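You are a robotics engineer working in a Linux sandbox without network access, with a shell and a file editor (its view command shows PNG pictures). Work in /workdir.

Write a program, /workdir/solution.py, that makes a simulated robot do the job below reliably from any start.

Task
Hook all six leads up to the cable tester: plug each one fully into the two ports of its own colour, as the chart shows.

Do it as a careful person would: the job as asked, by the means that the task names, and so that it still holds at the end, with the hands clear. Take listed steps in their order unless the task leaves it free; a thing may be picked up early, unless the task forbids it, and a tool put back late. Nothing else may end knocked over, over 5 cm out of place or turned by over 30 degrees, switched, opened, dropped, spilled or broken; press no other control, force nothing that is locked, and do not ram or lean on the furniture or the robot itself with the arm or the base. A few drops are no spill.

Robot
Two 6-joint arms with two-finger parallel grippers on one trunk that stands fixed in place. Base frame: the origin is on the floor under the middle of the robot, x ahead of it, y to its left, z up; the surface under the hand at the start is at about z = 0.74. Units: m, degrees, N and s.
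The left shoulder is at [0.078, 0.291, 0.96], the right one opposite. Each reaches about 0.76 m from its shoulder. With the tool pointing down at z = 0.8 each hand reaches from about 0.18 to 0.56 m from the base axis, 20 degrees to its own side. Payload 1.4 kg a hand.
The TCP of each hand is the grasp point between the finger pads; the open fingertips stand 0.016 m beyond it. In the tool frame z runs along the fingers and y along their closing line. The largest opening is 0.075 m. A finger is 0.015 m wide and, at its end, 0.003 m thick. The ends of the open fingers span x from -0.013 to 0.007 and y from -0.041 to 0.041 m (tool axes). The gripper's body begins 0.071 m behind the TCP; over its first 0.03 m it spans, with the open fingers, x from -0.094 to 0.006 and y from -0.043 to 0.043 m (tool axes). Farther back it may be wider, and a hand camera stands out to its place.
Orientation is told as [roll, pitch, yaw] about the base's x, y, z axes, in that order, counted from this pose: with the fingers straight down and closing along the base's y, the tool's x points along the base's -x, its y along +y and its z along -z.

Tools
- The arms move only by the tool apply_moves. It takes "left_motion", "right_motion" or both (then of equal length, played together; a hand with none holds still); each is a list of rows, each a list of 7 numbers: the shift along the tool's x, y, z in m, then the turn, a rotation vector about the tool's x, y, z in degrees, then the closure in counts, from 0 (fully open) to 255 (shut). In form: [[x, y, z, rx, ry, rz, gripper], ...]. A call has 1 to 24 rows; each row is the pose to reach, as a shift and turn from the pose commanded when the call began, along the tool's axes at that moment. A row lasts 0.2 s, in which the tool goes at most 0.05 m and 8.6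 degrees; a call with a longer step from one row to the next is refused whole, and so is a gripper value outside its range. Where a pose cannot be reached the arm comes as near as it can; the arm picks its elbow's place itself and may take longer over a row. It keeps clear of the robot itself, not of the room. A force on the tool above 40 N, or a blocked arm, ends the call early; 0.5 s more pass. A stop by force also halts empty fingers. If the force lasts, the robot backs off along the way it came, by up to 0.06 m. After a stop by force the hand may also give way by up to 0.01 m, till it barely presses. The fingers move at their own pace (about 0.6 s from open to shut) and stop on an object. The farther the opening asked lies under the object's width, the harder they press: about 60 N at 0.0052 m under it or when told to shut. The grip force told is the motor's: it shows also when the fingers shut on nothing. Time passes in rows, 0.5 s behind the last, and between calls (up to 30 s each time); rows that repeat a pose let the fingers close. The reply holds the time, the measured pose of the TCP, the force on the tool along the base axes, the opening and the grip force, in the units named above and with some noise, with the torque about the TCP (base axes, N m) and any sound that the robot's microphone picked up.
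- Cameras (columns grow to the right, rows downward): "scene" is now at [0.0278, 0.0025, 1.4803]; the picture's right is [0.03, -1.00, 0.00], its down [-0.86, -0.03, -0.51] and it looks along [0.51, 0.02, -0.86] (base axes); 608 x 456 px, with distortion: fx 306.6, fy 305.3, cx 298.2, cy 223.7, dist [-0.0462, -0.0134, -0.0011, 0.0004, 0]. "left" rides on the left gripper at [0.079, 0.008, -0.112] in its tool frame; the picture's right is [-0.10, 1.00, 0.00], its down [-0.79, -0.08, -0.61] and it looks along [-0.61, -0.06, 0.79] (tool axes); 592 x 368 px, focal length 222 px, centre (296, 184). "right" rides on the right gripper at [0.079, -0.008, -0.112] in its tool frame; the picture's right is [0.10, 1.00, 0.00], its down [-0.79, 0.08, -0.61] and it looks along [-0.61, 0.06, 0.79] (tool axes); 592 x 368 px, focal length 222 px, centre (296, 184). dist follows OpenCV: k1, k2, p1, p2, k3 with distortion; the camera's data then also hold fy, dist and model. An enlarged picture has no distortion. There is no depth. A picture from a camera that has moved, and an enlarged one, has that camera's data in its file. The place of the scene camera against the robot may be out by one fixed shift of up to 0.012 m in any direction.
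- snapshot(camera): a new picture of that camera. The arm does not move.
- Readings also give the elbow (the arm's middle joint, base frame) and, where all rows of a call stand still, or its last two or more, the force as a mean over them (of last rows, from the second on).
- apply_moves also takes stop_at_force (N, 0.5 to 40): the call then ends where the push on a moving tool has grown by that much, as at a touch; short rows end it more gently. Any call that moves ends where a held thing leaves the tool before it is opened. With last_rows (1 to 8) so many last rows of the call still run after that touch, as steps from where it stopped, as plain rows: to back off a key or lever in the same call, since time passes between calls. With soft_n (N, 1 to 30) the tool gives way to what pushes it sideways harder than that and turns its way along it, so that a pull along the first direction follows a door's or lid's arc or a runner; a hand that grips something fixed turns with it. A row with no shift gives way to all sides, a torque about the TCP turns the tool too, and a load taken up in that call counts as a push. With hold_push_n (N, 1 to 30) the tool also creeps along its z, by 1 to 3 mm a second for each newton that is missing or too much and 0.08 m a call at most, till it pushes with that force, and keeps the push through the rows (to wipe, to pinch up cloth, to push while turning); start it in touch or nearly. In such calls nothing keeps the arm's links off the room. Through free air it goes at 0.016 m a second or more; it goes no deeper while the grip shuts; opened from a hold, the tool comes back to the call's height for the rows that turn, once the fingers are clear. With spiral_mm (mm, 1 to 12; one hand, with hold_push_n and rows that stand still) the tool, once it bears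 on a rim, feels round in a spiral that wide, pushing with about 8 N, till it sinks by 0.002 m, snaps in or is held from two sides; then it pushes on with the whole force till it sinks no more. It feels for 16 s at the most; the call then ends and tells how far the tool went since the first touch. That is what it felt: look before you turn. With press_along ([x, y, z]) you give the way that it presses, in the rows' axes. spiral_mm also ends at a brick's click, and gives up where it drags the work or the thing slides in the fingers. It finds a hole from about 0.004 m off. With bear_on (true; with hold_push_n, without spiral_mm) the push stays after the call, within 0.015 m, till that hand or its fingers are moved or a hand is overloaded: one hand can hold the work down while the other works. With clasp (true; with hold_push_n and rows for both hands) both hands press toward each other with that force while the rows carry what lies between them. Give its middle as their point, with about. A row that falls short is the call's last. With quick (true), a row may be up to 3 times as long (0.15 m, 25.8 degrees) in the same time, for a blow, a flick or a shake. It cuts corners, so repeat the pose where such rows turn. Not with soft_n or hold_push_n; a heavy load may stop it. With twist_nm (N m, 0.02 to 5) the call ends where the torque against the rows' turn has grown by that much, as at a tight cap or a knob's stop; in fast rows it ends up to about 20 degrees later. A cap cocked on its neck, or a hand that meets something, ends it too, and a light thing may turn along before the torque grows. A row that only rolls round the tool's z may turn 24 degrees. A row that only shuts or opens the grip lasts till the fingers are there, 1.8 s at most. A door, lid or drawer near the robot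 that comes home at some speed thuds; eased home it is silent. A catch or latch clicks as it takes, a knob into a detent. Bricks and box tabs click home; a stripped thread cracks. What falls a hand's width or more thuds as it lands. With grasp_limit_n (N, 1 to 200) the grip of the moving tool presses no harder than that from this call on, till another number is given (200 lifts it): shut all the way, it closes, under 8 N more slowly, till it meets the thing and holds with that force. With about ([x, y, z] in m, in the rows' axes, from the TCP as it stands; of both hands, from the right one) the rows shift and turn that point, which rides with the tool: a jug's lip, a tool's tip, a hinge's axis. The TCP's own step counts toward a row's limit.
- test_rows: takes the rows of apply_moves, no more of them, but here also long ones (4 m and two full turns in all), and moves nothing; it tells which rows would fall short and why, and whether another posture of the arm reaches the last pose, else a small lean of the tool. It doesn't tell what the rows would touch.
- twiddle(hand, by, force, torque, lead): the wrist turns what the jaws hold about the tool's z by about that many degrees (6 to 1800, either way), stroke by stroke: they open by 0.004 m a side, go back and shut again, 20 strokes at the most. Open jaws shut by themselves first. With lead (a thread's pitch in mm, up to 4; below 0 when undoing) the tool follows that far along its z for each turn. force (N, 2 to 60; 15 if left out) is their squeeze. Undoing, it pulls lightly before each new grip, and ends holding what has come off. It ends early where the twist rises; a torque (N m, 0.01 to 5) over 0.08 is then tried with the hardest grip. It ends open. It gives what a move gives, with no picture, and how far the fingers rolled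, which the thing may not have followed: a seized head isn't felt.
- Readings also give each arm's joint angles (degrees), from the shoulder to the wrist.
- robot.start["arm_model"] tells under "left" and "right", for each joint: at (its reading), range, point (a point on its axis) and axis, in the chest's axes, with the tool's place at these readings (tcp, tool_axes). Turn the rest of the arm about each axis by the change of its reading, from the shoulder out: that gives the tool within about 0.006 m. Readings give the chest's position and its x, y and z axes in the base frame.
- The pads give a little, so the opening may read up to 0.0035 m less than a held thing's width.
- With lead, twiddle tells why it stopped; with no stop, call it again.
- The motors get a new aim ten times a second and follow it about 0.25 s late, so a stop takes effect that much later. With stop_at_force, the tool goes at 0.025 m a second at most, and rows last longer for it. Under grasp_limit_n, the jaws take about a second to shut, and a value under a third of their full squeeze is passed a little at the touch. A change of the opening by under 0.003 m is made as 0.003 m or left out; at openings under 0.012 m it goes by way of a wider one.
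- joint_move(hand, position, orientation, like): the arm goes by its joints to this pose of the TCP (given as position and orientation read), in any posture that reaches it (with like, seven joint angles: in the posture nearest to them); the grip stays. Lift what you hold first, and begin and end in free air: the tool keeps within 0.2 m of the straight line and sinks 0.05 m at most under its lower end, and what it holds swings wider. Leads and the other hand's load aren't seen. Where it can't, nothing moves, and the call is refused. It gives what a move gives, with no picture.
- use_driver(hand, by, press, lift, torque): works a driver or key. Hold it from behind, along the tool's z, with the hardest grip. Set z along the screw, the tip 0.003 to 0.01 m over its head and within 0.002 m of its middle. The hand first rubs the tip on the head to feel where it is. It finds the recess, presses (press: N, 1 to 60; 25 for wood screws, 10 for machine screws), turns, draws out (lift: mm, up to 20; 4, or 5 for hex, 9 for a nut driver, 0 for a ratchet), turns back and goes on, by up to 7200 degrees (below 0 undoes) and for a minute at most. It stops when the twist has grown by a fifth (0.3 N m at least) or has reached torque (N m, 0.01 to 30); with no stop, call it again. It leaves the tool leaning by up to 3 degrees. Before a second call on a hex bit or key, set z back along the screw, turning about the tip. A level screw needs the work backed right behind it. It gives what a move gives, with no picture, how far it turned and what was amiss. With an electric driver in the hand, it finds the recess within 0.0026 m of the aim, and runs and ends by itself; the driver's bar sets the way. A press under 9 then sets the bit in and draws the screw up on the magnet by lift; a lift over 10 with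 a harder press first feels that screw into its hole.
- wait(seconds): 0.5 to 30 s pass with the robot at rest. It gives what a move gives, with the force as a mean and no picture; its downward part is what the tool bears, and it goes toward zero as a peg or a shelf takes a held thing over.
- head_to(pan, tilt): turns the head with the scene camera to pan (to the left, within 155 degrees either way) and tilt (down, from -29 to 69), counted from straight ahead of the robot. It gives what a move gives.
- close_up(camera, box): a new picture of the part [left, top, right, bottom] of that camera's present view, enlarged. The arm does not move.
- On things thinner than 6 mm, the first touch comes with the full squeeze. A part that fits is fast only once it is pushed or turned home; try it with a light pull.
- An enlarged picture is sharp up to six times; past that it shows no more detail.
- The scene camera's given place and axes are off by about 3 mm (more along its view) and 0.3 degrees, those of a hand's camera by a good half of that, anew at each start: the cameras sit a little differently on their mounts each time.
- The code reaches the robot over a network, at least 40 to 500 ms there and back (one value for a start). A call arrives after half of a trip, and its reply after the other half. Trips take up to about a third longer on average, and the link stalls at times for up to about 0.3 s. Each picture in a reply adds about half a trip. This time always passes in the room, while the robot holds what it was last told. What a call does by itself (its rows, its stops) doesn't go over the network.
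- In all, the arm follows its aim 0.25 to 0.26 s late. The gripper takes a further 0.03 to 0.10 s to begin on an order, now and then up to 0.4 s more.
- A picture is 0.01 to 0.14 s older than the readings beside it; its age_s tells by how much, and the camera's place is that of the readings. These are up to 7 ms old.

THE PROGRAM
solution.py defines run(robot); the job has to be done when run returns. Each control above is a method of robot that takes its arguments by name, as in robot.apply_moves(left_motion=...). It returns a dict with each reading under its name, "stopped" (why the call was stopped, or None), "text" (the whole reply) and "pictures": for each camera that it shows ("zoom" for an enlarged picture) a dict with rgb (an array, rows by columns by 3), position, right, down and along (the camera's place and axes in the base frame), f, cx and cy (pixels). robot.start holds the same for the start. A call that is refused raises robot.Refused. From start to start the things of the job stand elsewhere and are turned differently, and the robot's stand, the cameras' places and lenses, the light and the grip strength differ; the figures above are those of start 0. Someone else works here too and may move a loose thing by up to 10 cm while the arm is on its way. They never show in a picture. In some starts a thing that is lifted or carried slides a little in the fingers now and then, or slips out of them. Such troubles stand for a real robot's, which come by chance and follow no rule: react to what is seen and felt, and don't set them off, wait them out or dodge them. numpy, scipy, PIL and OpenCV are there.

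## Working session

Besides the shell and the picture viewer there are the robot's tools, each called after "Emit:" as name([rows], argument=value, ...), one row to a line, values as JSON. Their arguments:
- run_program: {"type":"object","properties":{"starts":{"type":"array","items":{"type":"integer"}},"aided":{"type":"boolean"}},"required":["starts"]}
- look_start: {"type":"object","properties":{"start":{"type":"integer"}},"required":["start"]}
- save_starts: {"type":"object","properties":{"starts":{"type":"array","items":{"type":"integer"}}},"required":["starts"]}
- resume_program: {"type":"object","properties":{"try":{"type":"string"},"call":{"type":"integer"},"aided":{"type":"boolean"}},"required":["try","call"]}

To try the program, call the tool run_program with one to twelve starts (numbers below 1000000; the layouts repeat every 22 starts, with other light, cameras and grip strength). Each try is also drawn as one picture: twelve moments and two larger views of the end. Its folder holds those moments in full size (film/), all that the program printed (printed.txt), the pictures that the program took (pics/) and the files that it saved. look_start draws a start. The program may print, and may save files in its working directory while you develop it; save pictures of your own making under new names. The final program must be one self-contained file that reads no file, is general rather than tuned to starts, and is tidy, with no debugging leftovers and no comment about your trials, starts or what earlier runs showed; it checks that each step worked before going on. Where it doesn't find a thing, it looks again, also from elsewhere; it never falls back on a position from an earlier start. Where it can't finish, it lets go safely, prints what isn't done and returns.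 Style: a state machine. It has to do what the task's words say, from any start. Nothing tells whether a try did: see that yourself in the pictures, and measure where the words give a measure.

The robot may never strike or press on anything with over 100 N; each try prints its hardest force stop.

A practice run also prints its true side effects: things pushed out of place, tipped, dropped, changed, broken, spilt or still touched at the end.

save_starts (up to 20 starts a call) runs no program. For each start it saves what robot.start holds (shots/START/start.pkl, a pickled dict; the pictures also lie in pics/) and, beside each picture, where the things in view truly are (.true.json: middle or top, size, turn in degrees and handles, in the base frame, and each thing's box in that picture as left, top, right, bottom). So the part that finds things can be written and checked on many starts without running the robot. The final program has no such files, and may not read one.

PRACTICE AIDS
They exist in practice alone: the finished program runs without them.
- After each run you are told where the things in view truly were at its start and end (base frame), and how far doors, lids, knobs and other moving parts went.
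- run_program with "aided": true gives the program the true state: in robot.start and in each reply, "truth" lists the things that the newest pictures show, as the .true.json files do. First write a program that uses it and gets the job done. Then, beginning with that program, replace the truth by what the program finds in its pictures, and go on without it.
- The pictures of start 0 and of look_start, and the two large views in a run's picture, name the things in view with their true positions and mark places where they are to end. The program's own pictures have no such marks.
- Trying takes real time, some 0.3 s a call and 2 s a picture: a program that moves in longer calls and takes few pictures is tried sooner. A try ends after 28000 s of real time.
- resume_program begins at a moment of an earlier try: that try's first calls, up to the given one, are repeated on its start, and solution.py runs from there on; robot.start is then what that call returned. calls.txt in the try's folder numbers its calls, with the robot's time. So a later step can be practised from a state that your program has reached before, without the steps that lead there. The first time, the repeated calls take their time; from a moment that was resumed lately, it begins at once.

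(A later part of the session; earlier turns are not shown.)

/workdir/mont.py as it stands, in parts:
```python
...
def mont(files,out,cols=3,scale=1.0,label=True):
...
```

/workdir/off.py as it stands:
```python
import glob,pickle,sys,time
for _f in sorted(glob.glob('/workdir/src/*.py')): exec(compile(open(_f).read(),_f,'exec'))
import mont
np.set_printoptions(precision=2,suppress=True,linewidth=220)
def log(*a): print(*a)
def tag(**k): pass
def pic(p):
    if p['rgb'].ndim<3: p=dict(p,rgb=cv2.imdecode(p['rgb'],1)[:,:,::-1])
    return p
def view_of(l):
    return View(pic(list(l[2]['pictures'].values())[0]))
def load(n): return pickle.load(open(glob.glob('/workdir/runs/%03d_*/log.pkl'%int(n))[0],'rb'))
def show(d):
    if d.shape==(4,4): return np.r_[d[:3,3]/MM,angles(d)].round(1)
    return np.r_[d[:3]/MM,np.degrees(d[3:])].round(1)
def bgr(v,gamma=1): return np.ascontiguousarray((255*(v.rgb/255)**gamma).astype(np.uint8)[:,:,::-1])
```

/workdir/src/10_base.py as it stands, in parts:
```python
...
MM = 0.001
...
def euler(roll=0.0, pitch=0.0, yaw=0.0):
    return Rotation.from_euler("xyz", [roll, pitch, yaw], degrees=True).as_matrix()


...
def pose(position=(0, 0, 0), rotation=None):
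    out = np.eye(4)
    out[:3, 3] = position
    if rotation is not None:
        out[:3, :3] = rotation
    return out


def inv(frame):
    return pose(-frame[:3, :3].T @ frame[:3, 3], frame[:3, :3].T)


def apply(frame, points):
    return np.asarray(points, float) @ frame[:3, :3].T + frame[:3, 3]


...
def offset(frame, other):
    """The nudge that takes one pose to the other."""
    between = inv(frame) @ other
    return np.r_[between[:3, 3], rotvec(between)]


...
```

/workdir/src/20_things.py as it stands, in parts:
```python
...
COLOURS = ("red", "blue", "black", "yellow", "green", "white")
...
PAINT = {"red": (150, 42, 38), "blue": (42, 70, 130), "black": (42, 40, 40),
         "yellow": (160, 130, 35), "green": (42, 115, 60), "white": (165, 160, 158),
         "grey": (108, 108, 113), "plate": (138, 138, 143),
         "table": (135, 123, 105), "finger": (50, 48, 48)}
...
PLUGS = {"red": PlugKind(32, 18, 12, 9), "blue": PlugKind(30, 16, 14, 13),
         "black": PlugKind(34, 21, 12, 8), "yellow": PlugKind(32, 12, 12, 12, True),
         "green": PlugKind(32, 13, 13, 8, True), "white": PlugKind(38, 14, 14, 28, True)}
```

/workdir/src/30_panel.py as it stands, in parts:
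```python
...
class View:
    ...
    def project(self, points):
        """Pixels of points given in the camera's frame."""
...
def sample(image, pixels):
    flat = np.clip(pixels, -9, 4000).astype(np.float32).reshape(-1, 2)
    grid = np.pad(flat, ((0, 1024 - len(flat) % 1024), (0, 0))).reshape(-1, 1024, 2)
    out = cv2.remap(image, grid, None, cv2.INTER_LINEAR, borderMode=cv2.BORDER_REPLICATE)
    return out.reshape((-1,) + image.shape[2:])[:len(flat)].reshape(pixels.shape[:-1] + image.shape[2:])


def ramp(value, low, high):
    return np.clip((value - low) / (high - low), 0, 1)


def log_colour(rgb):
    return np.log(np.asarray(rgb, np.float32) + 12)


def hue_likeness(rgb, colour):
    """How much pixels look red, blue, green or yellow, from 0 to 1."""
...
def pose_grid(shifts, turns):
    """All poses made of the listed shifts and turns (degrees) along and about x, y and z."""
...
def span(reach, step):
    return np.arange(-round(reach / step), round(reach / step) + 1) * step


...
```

Emit:
run_program(starts=[0,1,2,3,4,5,6,7,8,9,10], aided=true)

```text
start 0: the program ran to its end; ended at 5 s after 9 calls; force stops 0; side effects: none; picture: runs/009_start0/film.png
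truly, at the start (base frame, m): white lead middle [0.341, 0.076, 0.743]; white plug middle [0.49, 0.124, 0.747], turned -81.0 degrees; white plug middle [0.501, 0.073, 0.747], turned -87.0 degrees; yellow lead middle [0.359, 0.368, 0.742]; yellow plug middle [0.507, 0.377, 0.746], turned -97.0 degrees; yellow plug middle [0.501, 0.326, 0.746], turned -97.0 degrees; green lead middle [0.34, -0.122, 0.743]; green plug middle [0.485, -0.103, 0.746], turned -93.0 degrees; green plug middle [0.48, -0.154, 0.746], turned -96.0 degrees; blue lead middle [0.329, 0.268, 0.742]; blue plug middle [0.473, 0.241, 0.747], turned -111.0 degrees; blue plug middle [0.455, 0.192, 0.747], turned -111.0 degrees; red lead middle [0.324, 0.037, 0.743]; red plug middle [0.467, 0.021, 0.746], turned -109.0 degrees; red plug middle [0.457, -0.03, 0.746], turned -104.0 degrees; black lead middle [0.324, -0.186, 0.743]
truly, at the end (base frame, m): white lead middle [0.341, 0.076, 0.743]; white plug middle [0.49, 0.124, 0.747], turned -81.0 degrees; white plug middle [0.501, 0.073, 0.747], turned -87.0 degrees; yellow lead middle [0.359, 0.368, 0.742]; yellow plug middle [0.507, 0.377, 0.746], turned -97.0 degrees; yellow plug middle [0.501, 0.326, 0.746], turned -97.0 degrees; green lead middle [0.34, -0.122, 0.743]; green plug middle [0.485, -0.103, 0.746], turned -93.0 degrees; green plug middle [0.48, -0.154, 0.746], turned -96.0 degrees; blue lead middle [0.329, 0.268, 0.742]; blue plug middle [0.473, 0.241, 0.747], turned -111.0 degrees; blue plug middle [0.455, 0.192, 0.747], turned -111.0 degrees; red lead middle [0.324, 0.037, 0.743]; red plug middle [0.467, 0.021, 0.746], turned -109.0 degrees; red plug middle [0.457, -0.03, 0.746], turned -104.0 degrees; black lead middle [0.324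, -0.186, 0.743]
real 5 cpu 0

start 1: the program ran to its end; ended at 7 s after 9 calls; force stops 0; side effects: none; picture: runs/009_start1/film.png
truly, at the start (base frame, m): white lead middle [0.277, 0.002, 0.742]; white plug middle [0.426, 0.058, 0.747], turned -79.0 degrees; white plug middle [0.436, 0.007, 0.747], turned -79.0 degrees; yellow lead middle [0.316, 0.4, 0.742]; yellow plug middle [0.461, 0.373, 0.746], turned -111.0 degrees; yellow plug middle [0.443, 0.324, 0.746], turned -111.0 degrees; green lead middle [0.292, -0.233, 0.742]; green plug middle [0.428, -0.179, 0.746], turned -79.0 degrees; green plug middle [0.438, -0.23, 0.746], turned -79.0 degrees; blue lead middle [0.299, 0.272, 0.742]; blue plug middle [0.43, 0.204, 0.747], turned -128.0 degrees; blue plug middle [0.398, 0.163, 0.747], turned -128.0 degrees; red lead middle [0.305, -0.146, 0.742]; red plug middle [0.432, -0.073, 0.746], turned -70.0 degrees; red plug middle [0.449, -0.122, 0.746], turned -70.0 degrees; black lead middle [0.317, -0.409, 0.742]
truly, at the end (base frame, m): white lead middle [0.277, 0.002, 0.742]; white plug middle [0.426, 0.058, 0.747], turned -79.0 degrees; white plug middle [0.436, 0.007, 0.747], turned -79.0 degrees; yellow lead middle [0.316, 0.4, 0.742]; yellow plug middle [0.461, 0.373, 0.746], turned -111.0 degrees; yellow plug middle [0.443, 0.324, 0.746], turned -111.0 degrees; green lead middle [0.292, -0.233, 0.742]; green plug middle [0.428, -0.179, 0.746], turned -79.0 degrees; green plug middle [0.438, -0.23, 0.746], turned -79.0 degrees; blue lead middle [0.299, 0.272, 0.742]; blue plug middle [0.43, 0.204, 0.747], turned -128.0 degrees; blue plug middle [0.398, 0.163, 0.747], turned -128.0 degrees; red lead middle [0.305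, -0.146, 0.742]; red plug middle [0.432, -0.073, 0.746], turned -70.0 degrees; red plug middle [0.449, -0.122, 0.746], turned -70.0 degrees; black lead middle [0.317, -0.409, 0.742]
real 6 cpu 0

start 2: the program ran to its end; ended at 6 s after 9 calls; force stops 0; side effects: none; picture: runs/009_start2/film.png
truly, at the start (base frame, m): white lead middle [0.286, -0.061, 0.742]; white plug middle [0.441, -0.089, 0.747], turned -110.0 degrees; white plug middle [0.425, -0.137, 0.747], turned -110.0 degrees; yellow lead middle [0.307, 0.224, 0.742]; yellow plug middle [0.454, 0.216, 0.746], turned -103.0 degrees; yellow plug middle [0.442, 0.166, 0.746], turned -103.0 degrees; green lead middle [0.28, -0.347, 0.742]; green plug middle [0.415, -0.291, 0.746], turned -77.0 degrees; green plug middle [0.426, -0.341, 0.746], turned -77.0 degrees; blue lead middle [0.293, 0.03, 0.742]; blue plug middle [0.433, 0.075, 0.747], turned -81.0 degrees; blue plug middle [0.44, 0.024, 0.747], turned -84.0 degrees; red lead middle [0.289, -0.221, 0.742]; red plug middle [0.434, -0.197, 0.746], turned -91.0 degrees; red plug middle [0.433, -0.249, 0.746], turned -91.0 degrees; black lead middle [0.305, -0.491, 0.742]
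truly, at the end (base frame, m): white lead middle [0.286, -0.061, 0.742]; white plug middle [0.441, -0.089, 0.747], turned -110.0 degrees; white plug middle [0.425, -0.137, 0.747], turned -110.0 degrees; yellow lead middle [0.307, 0.224, 0.742]; yellow plug middle [0.454, 0.216, 0.746], turned -103.0 degrees; yellow plug middle [0.442, 0.166, 0.746], turned -103.0 degrees; green lead middle [0.28, -0.347, 0.742]; green plug middle [0.415, -0.291, 0.746], turned -77.0 degrees; green plug middle [0.426, -0.341, 0.746], turned -77.0 degrees; blue lead middle [0.293, 0.03, 0.742]; blue plug middle [0.433, 0.075, 0.747], turned -81.0 degrees; blue plug middle [0.44, 0.024, 0.747], turned -84.0 degrees; red lead middle [0.289, -0.221, 0.742]; red plug middle [0.434, -0.197, 0.746], turned -91.0 degrees; red plug middle [0.433, -0.249, 0.746], turned -91.0 degrees; black lead middle [0.305, -0.491, 0.742]
real 5 cpu 0

start 3: the program ran to its end; ended at 10 s after 9 calls; force stops 0; side effects: none; picture: runs/009_start3/film.png
truly, at the start (base frame, m): white lead middle [0.356, 0.058, 0.742]; white plug middle [0.514, 0.061, 0.747], turned -98.0 degrees; white plug middle [0.507, 0.009, 0.747], turned -98.0 degrees; yellow lead middle [0.354, 0.206, 0.744]; yellow plug middle [0.471, 0.293, 0.746], turned -68.0 degrees; yellow plug middle [0.498, 0.248, 0.746], turned -66.0 degrees; green lead middle [0.287, -0.192, 0.744]; green plug middle [0.428, -0.14, 0.746], turned -76.0 degrees; green plug middle [0.428, -0.192, 0.746], turned -85.0 degrees; blue lead middle [0.344, 0.206, 0.744]; blue plug middle [0.488, 0.179, 0.747], turned -107.0 degrees; blue plug middle [0.47, 0.13, 0.747], turned -108.0 degrees; red lead middle [0.369, -0.069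, 0.742]; red plug middle [0.513, -0.044, 0.746], turned -90.0 degrees; red plug middle [0.513, -0.096, 0.746], turned -90.0 degrees; black lead middle [0.319, -0.236, 0.742]
truly, at the end (base frame, m): white lead middle [0.356, 0.058, 0.742]; white plug middle [0.514, 0.061, 0.747], turned -98.0 degrees; white plug middle [0.507, 0.009, 0.747], turned -98.0 degrees; yellow lead middle [0.354, 0.206, 0.744]; yellow plug middle [0.471, 0.293, 0.746], turned -68.0 degrees; yellow plug middle [0.498, 0.248, 0.746], turned -66.0 degrees; green lead middle [0.287, -0.192, 0.744]; green plug middle [0.428, -0.14, 0.746], turned -76.0 degrees; green plug middle [0.428, -0.192, 0.746], turned -85.0 degrees; blue lead middle [0.344, 0.206, 0.744]; blue plug middle [0.488, 0.179, 0.747], turned -107.0 degrees; blue plug middle [0.47, 0.13, 0.747], turned -108.0 degrees; red lead middle [0.369, -0.069, 0.742]; red plug middle [0.513, -0.044, 0.746], turned -90.0 degrees; red plug middle [0.513, -0.096, 0.746], turned -90.0 degrees; black lead middle [0.319, -0.236, 0.742]
real 7 cpu 0

start 4: the program ran to its end; ended at 5 s after 9 calls; force stops 0; side effects: none; picture: runs/009_start4/film.png
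truly, at the start (base frame, m): white lead middle [0.328, -0.1, 0.742]; white plug middle [0.47, -0.029, 0.747], turned -73.0 degrees; white plug middle [0.485, -0.078, 0.747], turned -73.0 degrees; yellow lead middle [0.305, 0.181, 0.742]; yellow plug middle [0.436, 0.248, 0.746], turned -73.0 degrees; yellow plug middle [0.451, 0.199, 0.746], turned -73.0 degrees; green lead middle [0.31, -0.271, 0.742]; green plug middle [0.454, -0.249, 0.746], turned -92.0 degrees; green plug middle [0.452, -0.301, 0.746], turned -92.0 degrees; blue lead middle [0.354, 0.053, 0.742]; blue plug middle [0.474, 0.138, 0.747], turned -65.0 degrees; blue plug middle [0.496, 0.091, 0.747], turned -65.0 degrees; red lead middle [0.34, -0.177, 0.742]; red plug middle [0.481, -0.134, 0.746], turned -83.0 degrees; red plug middle [0.487, -0.186, 0.746], turned -83.0 degrees; black lead middle [0.291, -0.399, 0.742]
truly, at the end (base frame, m): white lead middle [0.328, -0.1, 0.742]; white plug middle [0.47, -0.029, 0.747], turned -73.0 degrees; white plug middle [0.485, -0.078, 0.747], turned -73.0 degrees; yellow lead middle [0.305, 0.181, 0.742]; yellow plug middle [0.436, 0.248, 0.746], turned -73.0 degrees; yellow plug middle [0.451, 0.199, 0.746], turned -73.0 degrees; green lead middle [0.31, -0.271, 0.742]; green plug middle [0.454, -0.249, 0.746], turned -92.0 degrees; green plug middle [0.452, -0.301, 0.746], turned -92.0 degrees; blue lead middle [0.354, 0.053, 0.742]; blue plug middle [0.474, 0.138, 0.747], turned -65.0 degrees; blue plug middle [0.496, 0.091, 0.747], turned -65.0 degrees; red lead middle [0.34, -0.177, 0.742]; red plug middle [0.481, -0.134, 0.746], turned -83.0 degrees; red plug middle [0.487, -0.186, 0.746], turned -83.0 degrees; black lead middle [0.291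, -0.399, 0.742]
real 5 cpu 0

start 5: the program ran to its end; ended at 6 s after 9 calls; force stops 0; side effects: none; picture: runs/009_start5/film.png
truly, at the start (base frame, m): white lead middle [0.34, 0.132, 0.743]; white plug middle [0.501, 0.092, 0.747], turned -112.0 degrees; white plug middle [0.464, 0.046, 0.747], turned -107.0 degrees; yellow lead middle [0.322, 0.376, 0.742]; yellow plug middle [0.47, 0.368, 0.746], turned -103.0 degrees; yellow plug middle [0.458, 0.317, 0.746], turned -103.0 degrees; green lead middle [0.364, -0.238, 0.742]; green plug middle [0.5, -0.185, 0.746], turned -79.0 degrees; green plug middle [0.51, -0.236, 0.746], turned -79.0 degrees; blue lead middle [0.339, 0.118, 0.744]; blue plug middle [0.459, 0.201, 0.747], turned -66.0 degrees; blue plug middle [0.482, 0.158, 0.748], turned -60.0 degrees; red lead middle [0.326, -0.089, 0.742]; red plug middle [0.467, -0.05, 0.746], turned -85.0 degrees; red plug middle [0.472, -0.102, 0.746], turned -85.0 degrees; black lead middle [0.323, -0.345, 0.742]
truly, at the end (base frame, m): white lead middle [0.34, 0.132, 0.743]; white plug middle [0.501, 0.092, 0.747], turned -112.0 degrees; white plug middle [0.464, 0.046, 0.747], turned -107.0 degrees; yellow lead middle [0.322, 0.376, 0.742]; yellow plug middle [0.47, 0.368, 0.746], turned -103.0 degrees; yellow plug middle [0.458, 0.317, 0.746], turned -103.0 degrees; green lead middle [0.364, -0.238, 0.742]; green plug middle [0.5, -0.185, 0.746], turned -79.0 degrees; green plug middle [0.51, -0.236, 0.746], turned -79.0 degrees; blue lead middle [0.339, 0.118, 0.744]; blue plug middle [0.459, 0.201, 0.747], turned -66.0 degrees; blue plug middle [0.482, 0.158, 0.748], turned -60.0 degrees; red lead middle [0.326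, -0.089, 0.742]; red plug middle [0.467, -0.05, 0.746], turned -85.0 degrees; red plug middle [0.472, -0.102, 0.746], turned -85.0 degrees; black lead middle [0.323, -0.345, 0.742]
real 6 cpu 0

start 6: the program ran to its end; ended at 5 s after 9 calls; force stops 0; side effects: none; picture: runs/009_start6/film.png
truly, at the start (base frame, m): white lead middle [0.325, 0.012, 0.744]; white plug middle [0.473, 0.076, 0.747], turned -74.0 degrees; white plug middle [0.479, 0.028, 0.747], turned -79.0 degrees; yellow lead middle [0.285, 0.336, 0.742]; yellow plug middle [0.438, 0.33, 0.746], turned -99.0 degrees; yellow plug middle [0.417, 0.288, 0.746], turned -101.0 degrees; green lead middle [0.355, -0.144, 0.742]; green plug middle [0.497, -0.173, 0.746], turned -112.0 degrees; green plug middle [0.478, -0.221, 0.746], turned -112.0 degrees; blue lead middle [0.347, 0.253, 0.743]; blue plug middle [0.488, 0.244, 0.747], turned -99.0 degrees; blue plug middle [0.487, 0.192, 0.747], turned -109.0 degrees; red lead middle [0.307, -0.023, 0.744]; red plug middle [0.45, -0.031, 0.746], turned -97.0 degrees; red plug middle [0.446, -0.076, 0.746], turned -104.0 degrees; black lead middle [0.318, -0.366, 0.742]
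truly, at the end (base frame, m): white lead middle [0.325, 0.012, 0.744]; white plug middle [0.473, 0.076, 0.747], turned -74.0 degrees; white plug middle [0.479, 0.028, 0.747], turned -79.0 degrees; yellow lead middle [0.285, 0.336, 0.742]; yellow plug middle [0.438, 0.33, 0.746], turned -99.0 degrees; yellow plug middle [0.417, 0.288, 0.746], turned -101.0 degrees; green lead middle [0.355, -0.144, 0.742]; green plug middle [0.497, -0.173, 0.746], turned -112.0 degrees; green plug middle [0.478, -0.221, 0.746], turned -112.0 degrees; blue lead middle [0.347, 0.253, 0.743]; blue plug middle [0.488, 0.244, 0.747], turned -99.0 degrees; blue plug middle [0.487, 0.192, 0.747], turned -109.0 degrees; red lead middle [0.307, -0.023, 0.744]; red plug middle [0.45, -0.031, 0.746], turned -97.0 degrees; red plug middle [0.446, -0.076, 0.746], turned -104.0 degrees; black lead middle [0.318, -0.366, 0.742]
real 5 cpu 0

start 7: the program ran to its end; ended at 7 s after 9 calls; force stops 0; side effects: none; picture: runs/009_start7/film.png
truly, at the start (base frame, m): white lead middle [0.303, 0.037, 0.744]; white plug middle [0.436, 0.122, 0.747], turned -68.0 degrees; white plug middle [0.451, 0.089, 0.747], turned -65.0 degrees; yellow lead middle [0.343, 0.427, 0.742]; yellow plug middle [0.472, 0.355, 0.746], turned -129.0 degrees; yellow plug middle [0.44, 0.315, 0.746], turned -129.0 degrees; green lead middle [0.366, -0.184, 0.744]; green plug middle [0.506, -0.142, 0.746], turned -84.0 degrees; green plug middle [0.51, -0.194, 0.746], turned -84.0 degrees; blue lead middle [0.342, 0.221, 0.742]; blue plug middle [0.487, 0.247, 0.747], turned -90.0 degrees; blue plug middle [0.487, 0.195, 0.747], turned -90.0 degrees; red lead middle [0.317, 0.003,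 0.744]; red plug middle [0.466, 0.016, 0.746], turned -92.0 degrees; red plug middle [0.456, -0.034, 0.746], turned -92.0 degrees; black lead middle [0.297, -0.249, 0.744]
truly, at the end (base frame, m): white lead middle [0.303, 0.037, 0.744]; white plug middle [0.436, 0.122, 0.747], turned -68.0 degrees; white plug middle [0.451, 0.089, 0.747], turned -65.0 degrees; yellow lead middle [0.343, 0.427, 0.742]; yellow plug middle [0.472, 0.355, 0.746], turned -129.0 degrees; yellow plug middle [0.44, 0.315, 0.746], turned -129.0 degrees; green lead middle [0.366, -0.184, 0.744]; green plug middle [0.506, -0.142, 0.746], turned -84.0 degrees; green plug middle [0.51, -0.194, 0.746], turned -84.0 degrees; blue lead middle [0.342, 0.221, 0.742]; blue plug middle [0.487, 0.247, 0.747], turned -90.0 degrees; blue plug middle [0.487, 0.195, 0.747], turned -90.0 degrees; red lead middle [0.317, 0.003, 0.744]; red plug middle [0.466, 0.016, 0.746], turned -92.0 degrees; red plug middle [0.456, -0.034, 0.746], turned -92.0 degrees; black lead middle [0.297, -0.249, 0.744]
real 6 cpu 0

start 8: the program ran to its end; ended at 7 s after 9 calls; force stops 0; side effects: none; picture: runs/009_start8/film.png
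truly, at the start (base frame, m): white lead middle [0.331, 0.014, 0.744]; white plug middle [0.489, -0.007, 0.747], turned -104.0 degrees; white plug middle [0.471, -0.057, 0.747], turned -105.0 degrees; yellow lead middle [0.307, 0.215, 0.742]; yellow plug middle [0.454, 0.23, 0.746], turned -95.0 degrees; yellow plug middle [0.45, 0.178, 0.746], turned -95.0 degrees; green lead middle [0.342, -0.239, 0.742]; green plug middle [0.479, -0.288, 0.746], turned -120.0 degrees; green plug middle [0.453, -0.333, 0.746], turned -120.0 degrees; blue lead middle [0.352, -0.011, 0.743]; blue plug middle [0.45, 0.093, 0.747], turned -60.0 degrees; blue plug middle [0.487, 0.054, 0.747], turned -55.0 degrees; red lead middle [0.31, -0.132, 0.742]; red plug middle [0.457, -0.127, 0.746], turned -98.0 degrees; red plug middle [0.449, -0.178, 0.746], turned -98.0 degrees; black lead middle [0.404, -0.451, 0.742]
truly, at the end (base frame, m): white lead middle [0.331, 0.014, 0.744]; white plug middle [0.489, -0.007, 0.747], turned -104.0 degrees; white plug middle [0.471, -0.057, 0.747], turned -105.0 degrees; yellow lead middle [0.307, 0.215, 0.742]; yellow plug middle [0.454, 0.23, 0.746], turned -95.0 degrees; yellow plug middle [0.45, 0.178, 0.746], turned -95.0 degrees; green lead middle [0.342, -0.239, 0.742]; green plug middle [0.479, -0.288, 0.746], turned -120.0 degrees; green plug middle [0.453, -0.333, 0.746], turned -120.0 degrees; blue lead middle [0.352, -0.011, 0.743]; blue plug middle [0.45, 0.093, 0.747], turned -60.0 degrees; blue plug middle [0.487, 0.054, 0.747], turned -55.0 degrees; red lead middle [0.31, -0.132, 0.742]; red plug middle [0.457, -0.127, 0.746], turned -98.0 degrees; red plug middle [0.449, -0.178, 0.746], turned -98.0 degrees; black lead middle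 [0.404, -0.451, 0.742]
real 6 cpu 0

start 9: the program ran to its end; ended at 6 s after 9 calls; force stops 0; side effects: none; picture: runs/009_start9/film.png
truly, at the start (base frame, m): white lead middle [0.312, 0.049, 0.742]; white plug middle [0.467, 0.08, 0.747], turned -88.0 degrees; white plug middle [0.469, 0.028, 0.747], turned -88.0 degrees; yellow lead middle [0.343, 0.334, 0.743]; yellow plug middle [0.482, 0.383, 0.746], turned -85.0 degrees; yellow plug middle [0.491, 0.333, 0.746], turned -81.0 degrees; green lead middle [0.305, -0.149, 0.742]; green plug middle [0.45, -0.135, 0.746], turned -95.0 degrees; green plug middle [0.445, -0.187, 0.746], turned -95.0 degrees; blue lead middle [0.374, 0.29, 0.744]; blue plug middle [0.499, 0.214, 0.747], turned -130.0 degrees; blue plug middle [0.466, 0.174, 0.747], turned -132.0 degrees; red lead middle [0.33, -0.027, 0.742]; red plug middle [0.476, -0.012, 0.746], turned -94.0 degrees; red plug middle [0.472, -0.064, 0.746], turned -94.0 degrees; black lead middle [0.334, -0.251, 0.742]
truly, at the end (base frame, m): white lead middle [0.312, 0.049, 0.742]; white plug middle [0.467, 0.08, 0.747], turned -88.0 degrees; white plug middle [0.469, 0.028, 0.747], turned -88.0 degrees; yellow lead middle [0.343, 0.334, 0.743]; yellow plug middle [0.482, 0.383, 0.746], turned -85.0 degrees; yellow plug middle [0.491, 0.333, 0.746], turned -81.0 degrees; green lead middle [0.305, -0.149, 0.742]; green plug middle [0.45, -0.135, 0.746], turned -95.0 degrees; green plug middle [0.445, -0.187, 0.746], turned -95.0 degrees; blue lead middle [0.374, 0.29, 0.744]; blue plug middle [0.499, 0.214, 0.747], turned -130.0 degrees; blue plug middle [0.466, 0.174, 0.747], turned -132.0 degrees; red lead middle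 [0.33, -0.027, 0.742]; red plug middle [0.476, -0.012, 0.746], turned -94.0 degrees; red plug middle [0.472, -0.064, 0.746], turned -94.0 degrees; black lead middle [0.334, -0.251, 0.742]
real 5 cpu 0

start 10: the program ran to its end; ended at 6 s after 9 calls; force stops 0; side effects: none; picture: runs/009_start10/film.png
truly, at the start (base frame, m): white lead middle [0.326, -0.037, 0.742]; white plug middle [0.481, -0.074, 0.747], turned -113.0 degrees; white plug middle [0.461, -0.121, 0.747], turned -113.0 degrees; yellow lead middle [0.342, 0.217, 0.742]; yellow plug middle [0.49, 0.228, 0.746], turned -96.0 degrees; yellow plug middle [0.484, 0.176, 0.746], turned -96.0 degrees; green lead middle [0.318, -0.418, 0.745]; green plug middle [0.424, -0.319, 0.747], turned -59.0 degrees; green plug middle [0.452, -0.362, 0.747], turned -60.0 degrees; blue lead middle [0.307, 0.021, 0.744]; blue plug middle [0.446, 0.07, 0.747], turned -81.0 degrees; blue plug middle [0.454, 0.019, 0.747], turned -81.0 degrees; red lead middle [0.331, -0.281, 0.744]; red plug middle [0.445, -0.183, 0.746], turned -60.0 degrees; red plug middle [0.464, -0.232, 0.746], turned -64.0 degrees; black lead middle [0.36, -0.397, 0.743]
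truly, at the end (base frame, m): white lead middle [0.326, -0.037, 0.742]; white plug middle [0.481, -0.074, 0.747], turned -113.0 degrees; white plug middle [0.461, -0.121, 0.747], turned -113.0 degrees; yellow lead middle [0.342, 0.217, 0.742]; yellow plug middle [0.49, 0.228, 0.746], turned -96.0 degrees; yellow plug middle [0.484, 0.176, 0.746], turned -96.0 degrees; green lead middle [0.318, -0.418, 0.745]; green plug middle [0.424, -0.319, 0.747], turned -59.0 degrees; green plug middle [0.452, -0.362, 0.747], turned -60.0 degrees; blue lead middle [0.307, 0.021, 0.744]; blue plug middle [0.446, 0.07, 0.747], turned -81.0 degrees; blue plug middle [0.454, 0.019, 0.747], turned -81.0 degrees; red lead middle [0.331, -0.281, 0.744]; red plug middle [0.445, -0.183, 0.746], turned -60.0 degrees; red plug middle [0.464, -0.232, 0.746], turned -64.0 degrees; black lead middle [0.36, -0.397, 0.743]
real 5 cpu 0
```

```bash
cd /workdir && python3 - <<'E'
s=open('off.py').read()
s=s.replace("def load(n): return pickle.load(open(glob.glob('/workdir/runs/%03d_*/log.pkl'%int(n))[0],'rb'))",
"""def folder(n):
    n=str(n).split('_'); return glob.glob('/workdir/runs/%03d_%s'%(int(n[0]),'start'+n[1] if n[1:] else '*'))[0]
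def load(n): return pickle.load(open(folder(n)+'/log.pkl','rb'))""")
open('off.py','w').write(s)
E
grep -h tester runs/009_*/log.txt; python3 - <<'E'
import sys; sys.path.insert(0,'/workdir')
from off import *
ims=[]
for s in (5,6,10):
    L=load(f'9_{s}'); ims+=[bgr(view_of(l)) for l in L[7:10]]
mont.mont(ims,'/workdir/v/a.png',3,.9)
E
```

```text
   6    3.5 tester [0.56 0.05 0.74] [0.02 0.34 0.05] 528
   6    4.7 tester [0.51 0.   0.75] [0.28 0.09 0.32] 528
   6    3.9 tester [ 0.55 -0.15  0.75] [0.11 0.42 0.11] 528
   6    3.9 tester [ 0.5  -0.15  0.75] [-0.3   0.44 -0.16] 528
   6    5.2 tester [0.56 0.   0.76] [-0.12  0.03 -0.03] 528
   6    4.3 tester [ 0.55 -0.1   0.75] [-0.24  0.36  0.19] 528
   6    4.5 tester [ 0.55 -0.    0.75] [-0.09  0.34 -0.24] 528
   6    3.7 tester [0.56 0.01 0.75] [ 0.42  0.02 -0.13] 528
   6    4.7 tester [0.56 0.04 0.75] [-0.06  0.22 -0.21] 528
   6    4.5 tester [ 0.55 -0.1   0.75] [-0.12  0.32  0.06] 528
   6    4.3 tester [0.56 0.   0.75] [0.02 0.25 0.15] 528
```

View /workdir/v/a.png

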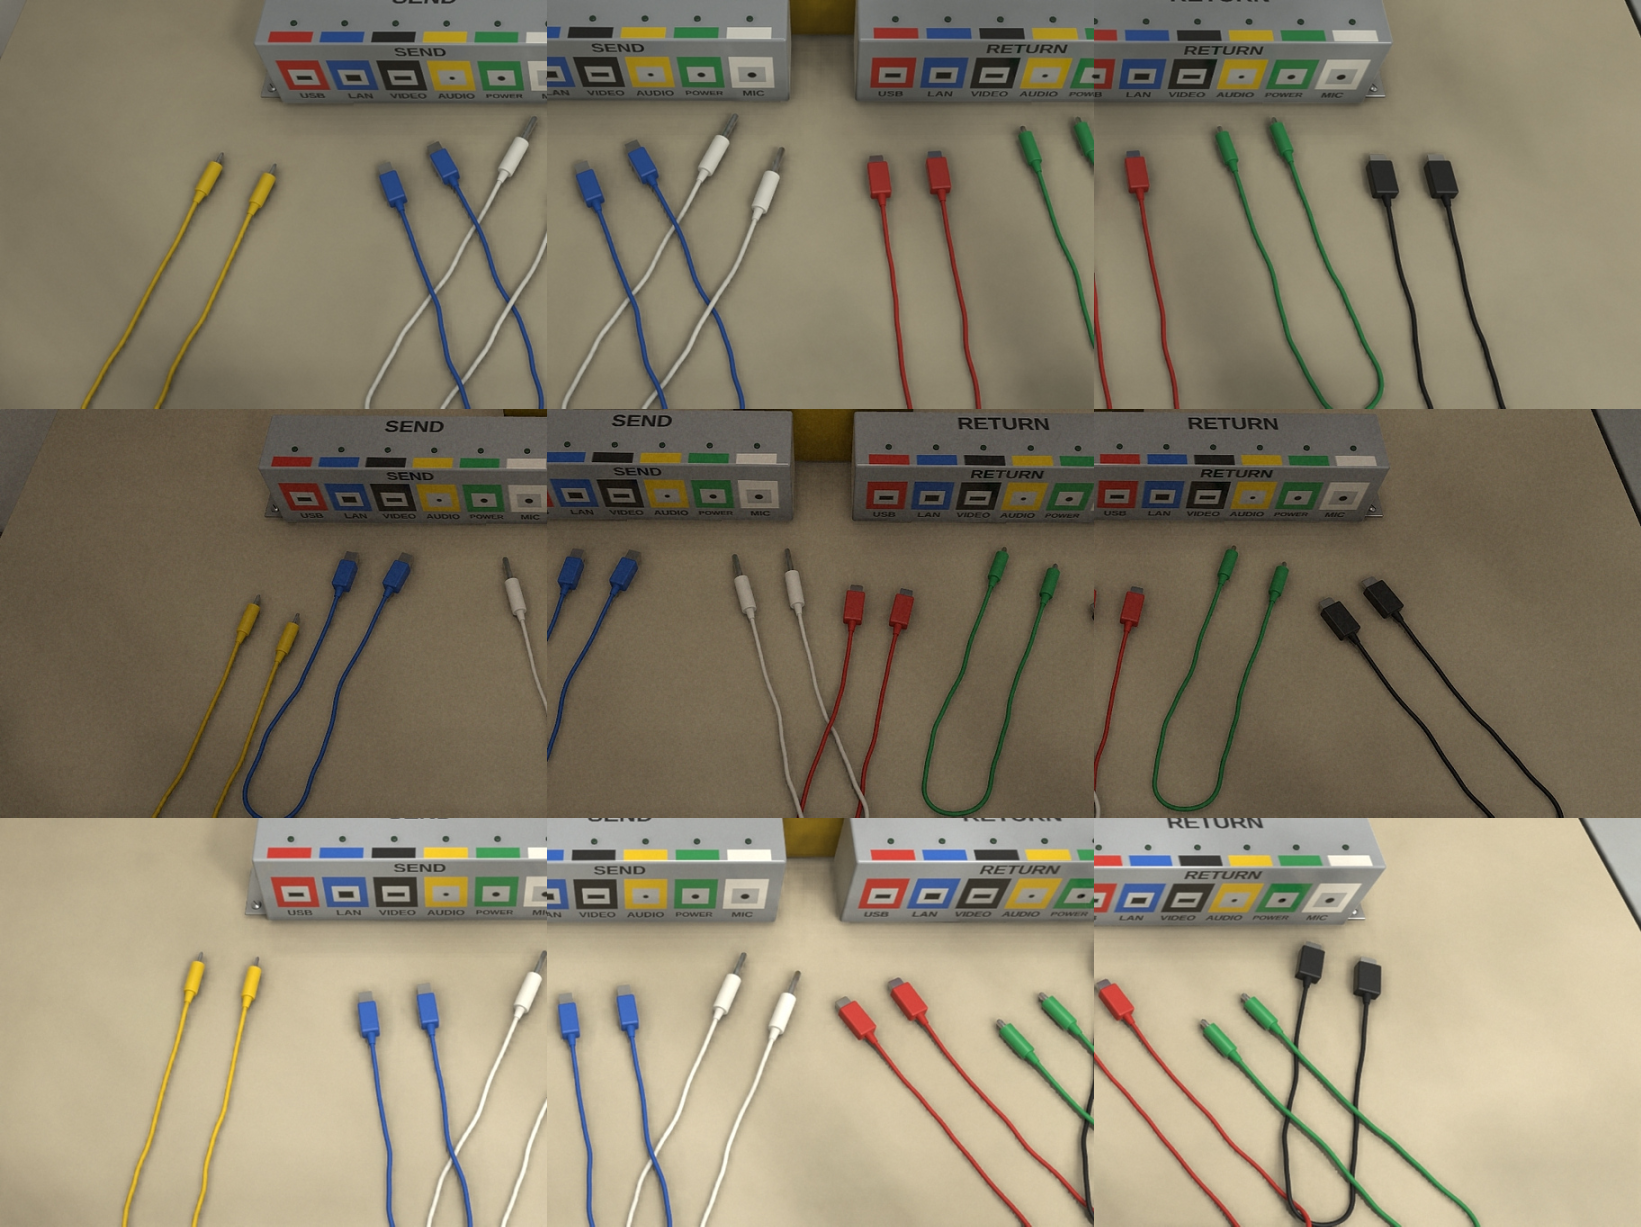

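```bash
cd /workdir && cat > src/55_table.py <<'E'
# --------------------------------------------------------------------------
# The table from above: where the cables and the loose plugs lie
# --------------------------------------------------------------------------

CELL = 1.25 * MM
MAP_CORNER = np.array([0.0, 0.56])
MAP_CELLS = (300, 896)


def map_points(cells):
    """World x and y of map cells given as column and row."""
    return MAP_CORNER - np.asarray(cells)[..., ::-1] * CELL


def map_cells(points):
    return (MAP_CORNER - np.asarray(points)[..., :2])[..., ::-1] / CELL


def patch(xs, ys):
    """The points of a level grid."""
    return np.stack(np.meshgrid(xs, ys, [0.0], indexing="ij"), -1).reshape(-1, 3)


def apply_each(frames, points):
    return points @ frames[:, :3, :3].transpose(0, 2, 1) + frames[:, None, :3, 3]


class TableMap:
    """For each lead's colour, how much each spot of the table looks like it."""

    def __init__(self, views, to_camera):
        cells = np.stack(np.meshgrid(np.arange(MAP_CELLS[1]), np.arange(MAP_CELLS[0])), -1)
        points = apply(to_camera, np.dstack([map_points(cells), np.full(MAP_CELLS, 6.5 * MM)]))
        relative, depth = np.zeros(MAP_CELLS + (3,), np.float32), np.zeros(MAP_CELLS)
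        for view in views:
            pixels = view.project(points)
            rgb = sample(view.rgb, pixels)
            inside = np.minimum(pixels, view.size - 1 - pixels).min(2)
            bare = np.where(inside[..., None] > 0, rgb, np.median(rgb[inside > 0], axis=0))
            bare = cv2.medianBlur(np.pad(bare, ((30, 0), (0, 0), (0, 0)), "reflect").astype(np.uint8), 61)[30:]
            better = inside > depth
            relative[better], depth[better] = (log_colour(rgb) - log_colour(bare))[better], inside[better]
        relative = cv2.GaussianBlur(relative, (0, 0), 0.6)
        self.rgb = np.exp(relative + log_colour(PAINT["table"])) - 12
        self.seen = (depth > 0).astype(np.float32)
        self.likeness = {colour: hue_likeness(self.rgb, colour) for colour in ("red", "blue", "yellow", "green")}
        plain = 1 - ramp(sum(self.likeness.values()), 0, 0.5)
        self.likeness["white"] = plain * ramp(relative[..., 2], 0.08, 0.2) * ramp(relative[..., 0], -0.06, 0.04)
        self.likeness["black"] = plain * ramp(-relative.max(2), 0.3, 0.55)

    def cover(self, colours, points):
        """How much each point is covered by a lead of one of these colours."""
        return sample(np.max([self.likeness[colour] for colour in colours], axis=0), map_cells(points))

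    def match(self, colour, poses):
        """How well a plug lying at each pose explains the map; 1 at best."""
        kind = PLUGS[colour]
        along, across = np.linspace(-kind.length + 2 * MM, -2 * MM, 9), np.linspace(-1, 1, 5) * (kind.width / 2 - MM)
        flank = np.array([-1, 1]) * (kind.width / 2 + 3 * MM)
        parts = ((0.8, patch(along, across)), (0.2, patch(-kind.length - np.arange(4, 17, 3) * MM, [0])),
                 (-0.45, patch(along, flank)), (-0.25, patch([4 * MM, 7 * MM, 10 * MM], across)),
                 (-0.15, patch([-kind.length - 5 * MM, -kind.length - 9 * MM], flank * 0.8)))
        return sum(weight * self.cover([colour], apply_each(poses, points)).mean(1) for weight, points in parts)

    def plugs(self, colour):
        """Poses of the plugs of this colour that lie on the table, the clearest first."""
        kind, found = PLUGS[colour], []
        thick = cv2.GaussianBlur(self.likeness[colour], (0, 0), 5 * MM / CELL)
        for _ in range(6):
            cell = cv2.minMaxLoc(thick)[3]
            if thick.max() < 0.35:
                break
            middle = pose([*map_points(cell), kind.height / 2])
            for grid in (pose_grid([span(0.012, 0.003), span(0.012, 0.003), 0], [0, 0, span(180, 10)]),
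                         pose_grid([span(0.004, 0.001), span(0.002, 0.0005), 0], [0, 0, span(9, 1.5)])):
                scores = self.match(colour, middle @ grid @ pose(-kind.middle))
                middle = middle @ grid[np.argmax(scores)]
            cv2.circle(thick, cell, int(0.017 / CELL), 0, -1)
            found.append((scores.max(), middle))
        plugs = []
        for score, middle in sorted(found, key=lambda entry: -entry[0]):
            if score > 0.3 and all(np.linalg.norm(middle[:3, 3] - apply(p, kind.middle)) > 0.012 for _, p in plugs):
                plugs.append((score, middle @ pose(-kind.middle)))
        return plugs


E
cat > t1.py <<'E'
from off import *
ims=[]
for s in range(11):
    L=load(f'9_{s}'); base=L[7][3]['base']; views=[view_of(l) for l in L[7:10]]
    t=time.time(); M=TableMap(views,inv(base@views[0].read)); t1=time.time()-t
    im=np.clip(M.rgb[:,:,::-1]*1.2,0,255).astype(np.uint8).copy()
    out=[];E=[]
    for c in COLOURS:
        ps=M.plugs(c); k=PLUGS[c]
        out.append(c[:3]+' '+' '.join('%.2f'%x for x,_ in ps))
        for sc,P in ps:
            q=map_cells(apply(P,[[0,k.width/2,0],[k.pin,0,0],[0,-k.width/2,0],[-k.length,-k.width/2,0],[-k.length,k.width/2,0]]))
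            cv2.polylines(im,[(q*16).astype(np.int32)],True,(255,255,0),1,cv2.LINE_AA,4)
        for tr in L[4][2]['truth']:
            if tr['name']==c+' plug':
                T=base@pose(tr['centre'],euler(yaw=tr['yaw']+90))@pose([(k.length+.01+k.pin)/2-k.pin,0,0])
                E.append(min((show(offset(T,P)) for _,P in ps),key=lambda e:np.linalg.norm(e[:2])))
    E=np.array(E)[:,[0,1,5]]
    print(s,'%.1f %.1f'%(t1,time.time()-t),' | '.join(out),E.mean(0),E.std(0))
    if s in (5,6,10):
        lk=sum(M.likeness[c][...,None]*np.array(col) for c,col in zip(COLOURS,[(0,0,255),(255,0,0),(255,0,255),(0,255,255),(0,255,0),(255,255,255)]))
        ims+=[im[:,60:-60],np.clip(lk,0,255).astype(np.uint8)[:,60:-60]]
mont.mont(ims,'v/a.png',2,1)
E
python3 t1.py
```

```text
0 0.2 0.7 red 1.00 1.00 | blu 0.96 0.89 | bla 0.98 0.96 | yel 1.00 1.00 | gre 0.99 0.98 | whi 0.90 0.87 0.68 [ 5.66 -1.07  1.05] [1.02 1.36 1.19]
1 0.2 0.7 red 1.00 1.00 | blu 0.95 0.85 | bla 0.77 0.77 | yel 1.00 1.00 | gre 1.00 1.00 | whi 0.85 0.83 [0.35 2.98 0.7 ] [2.61 1.06 1.66]
2 0.1 0.6 red 1.00 1.00 | blu 0.99 0.99 | bla 0.77 0.76 | yel 1.00 1.00 | gre 1.00 1.00 | whi 0.88 0.87 0.42 [-3.66 -3.56 -0.85] [1.98 1.37 1.18]
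3 0.1 0.6 red 1.00 0.99 | blu 1.00 0.99 | bla 1.00 0.99 | yel 0.99 0.98 | gre 1.00 1.00 | whi 0.91 0.89 0.64 [3.55 0.69 0.1 ] [0.78 1.3  1.04]
4 0.1 0.7 red 1.00 1.00 | blu 0.99 0.99 | bla 0.82 0.77 | yel 0.99 0.99 | gre 1.00 1.00 | whi 0.91 0.84 0.46 [-0.36  0.36 -0.55] [1.42 0.42 0.6 ]
5 0.1 0.6 red 1.00 1.00 | blu 0.99 0.99 | bla 0.80 0.77 | yel 1.00 1.00 | gre 1.00 1.00 | whi 0.98 0.94 0.46 0.43 [-2.27 -3.06  0.  ] [1.45 1.33 1.08]
6 0.1 0.7 red 1.00 0.99 | blu 0.98 0.96 | bla 0.78 0.78 | yel 1.00 1.00 | gre 0.99 0.99 | whi 0.88 0.88 [4.7  6.52 0.65] [2.17 1.3  0.93]
7 0.1 0.7 red 1.00 1.00 | blu 1.00 1.00 | bla 0.98 0.93 | yel 0.99 0.99 0.68 | gre 0.99 0.99 | whi 0.85 0.84 0.45 [ 4.63 -4.98  0.6 ] [1.5  1.25 1.05]
8 0.2 0.7 red 1.00 1.00 | blu 1.00 0.99 | bla 0.78 0.73 0.63 | yel 1.00 1.00 | gre 0.99 0.99 | whi 0.86 0.82 0.67 [-3.22 -0.38  0.05] [1.37 1.09 1.29]
9 0.2 0.7 red 1.00 0.99 | blu 0.83 0.80 | bla 1.00 0.99 | yel 1.00 1.00 | gre 0.99 0.99 0.69 | whi 0.91 0.87 [3.62 5.11 1.  ] [1.64 1.97 1.98]
10 0.2 0.7 red 0.97 0.93 | blu 0.99 0.99 | bla 0.99 0.90 | yel 1.00 1.00 | gre 1.00 1.00 0.53 | whi 0.88 0.87 0.53 [-0.3   2.91 -0.25] [1.63 0.92 0.95]
```

View /workdir/v/a.png

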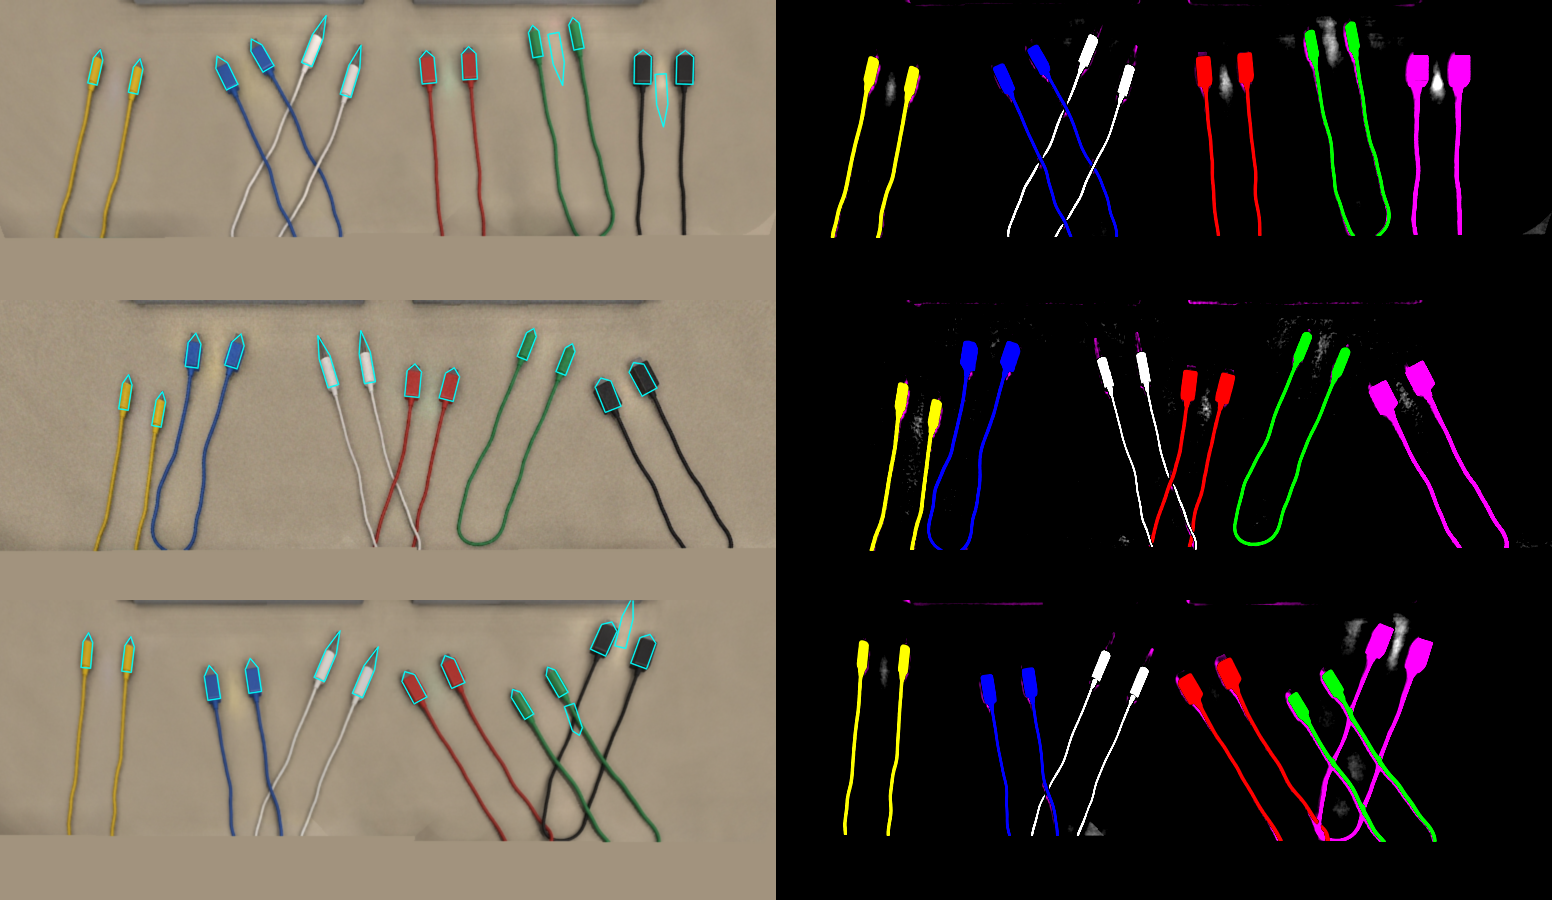

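```bash
cd /workdir && python3 - <<'E'
s=open('src/55_table.py').read()
a=s.index("            bare = np.where(inside"); b=s.index("            better = inside")
s=s[:a]+s[b:]
s=s.replace("(log_colour(rgb) - log_colour(bare))[better]","against_table(rgb, inside > 0)[better]")
s=s.replace('''class TableMap:''','''def against_table(rgb, known):
    """Log colours less those of the bare table near by, which takes out light and cast."""
    logs = log_colour(rgb)
    soft = cv2.GaussianBlur(logs, (0, 0), 1.2)
    rough = cv2.morphologyEx(soft, cv2.MORPH_GRADIENT, np.ones((11, 11))).max(2)
    odd = soft - np.median(soft[known], axis=0)
    bare = known & (rough < 0.16) & (np.ptp(odd, axis=2) < 0.1) & (np.abs(odd).max(2) < 0.5)
    sums = cv2.resize(np.dstack([logs, np.ones_like(rough)]) * (bare[..., None] + np.float32(1e-4)), None,
                      fx=0.25, fy=0.25, interpolation=cv2.INTER_AREA)
    sums = cv2.GaussianBlur(sums, (0, 0), 4) + 0.2 * cv2.GaussianBlur(sums, (0, 0), 14)
    return logs - cv2.resize(sums[..., :3] / sums[..., 3:], rough.shape[::-1])


class TableMap:''')
s=s.replace('''plain * ramp(relative[..., 2], 0.08, 0.2) * ramp(relative[..., 0], -0.06, 0.04)''','''plain * np.minimum(ramp(blue, 0.02, 0.14), ramp(blue - red, 0.03, 0.09))''')
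s=s.replace('''        self.likeness["white"]''','''        red, blue = relative[..., 0], relative[..., 2]
        self.likeness["white"]''')
s=s.replace("0.3, 0.55)","0.5, 0.8)")
open('src/55_table.py','w').write(s)
E
python3 t1.py
```

```text
0 0.3 0.8 red 1.00 1.00 | blu 0.94 0.85 | bla 0.99 0.98 | yel 1.00 1.00 | gre 0.99 0.98 | whi 0.94 0.93 [ 5.84 -0.99  1.35] [1.12 1.41 1.5 ]
1 0.3 0.8 red 1.00 1.00 | blu 0.92 0.81 | bla 0.83 0.79 | yel 1.00 1.00 | gre 1.00 1.00 | whi 0.91 0.89 0.69 [0.26 2.97 0.95] [2.52 0.82 1.6 ]
2 0.3 0.8 red 1.00 1.00 | blu 1.00 0.99 | bla 0.85 0.77 | yel 1.00 1.00 | gre 1.00 1.00 | whi 0.92 0.91 [-3.92 -3.49 -0.65] [1.71 1.36 1.29]
3 0.3 0.7 red 1.00 1.00 | blu 1.00 0.98 | bla 1.00 0.99 | yel 0.99 0.99 | gre 1.00 1.00 | whi 0.94 0.93 [ 3.58  0.63 -0.05] [0.79 1.3  1.15]
4 0.2 0.8 red 1.00 1.00 | blu 1.00 0.99 | bla 0.88 0.82 | yel 0.99 0.99 | gre 1.00 1.00 | whi 0.94 0.92 [-0.41  0.45 -0.4 ] [1.37 0.37 0.58]
5 0.2 0.7 red 1.00 1.00 | blu 0.99 0.99 | bla 0.92 0.91 | yel 1.00 1.00 | gre 1.00 1.00 | whi 0.98 0.97 0.70 [-2.1  -3.08 -0.25] [1.49 1.25 1.06]
6 0.2 0.7 red 1.00 1.00 | blu 0.96 0.94 | bla 0.85 0.79 | yel 1.00 1.00 | gre 0.99 0.99 | whi 0.93 0.93 0.69 [4.48 6.48 0.6 ] [2.05 1.27 0.87]
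7 0.3 0.8 red 1.00 1.00 | blu 1.00 1.00 | bla 1.00 0.98 | yel 0.99 0.98 0.68 0.67 | gre 0.99 0.99 | whi 0.91 0.89 [ 4.49 -5.37  0.15] [1.56 1.46 0.9 ]
8 0.3 0.8 red 1.00 1.00 | blu 1.00 1.00 | bla 0.81 0.76 0.64 | yel 1.00 1.00 | gre 0.99 0.99 | whi 0.91 0.90 [-3.34 -0.64 -0.3 ] [1.18 0.87 1.26]
9 0.3 0.8 red 1.00 0.99 | blu 0.80 0.79 | bla 1.00 0.99 | yel 1.00 1.00 | gre 0.99 0.99 0.69 | whi 0.93 0.92 0.72 0.68 [3.75 5.3  0.85] [1.5  2.18 2.01]
10 0.3 0.8 red 0.96 0.92 | blu 1.00 0.99 | bla 0.98 0.96 | yel 1.00 1.00 | gre 1.00 1.00 0.53 | whi 0.93 0.92 [-0.15  2.92 -0.1 ] [1.86 0.94 1.1 ]
```

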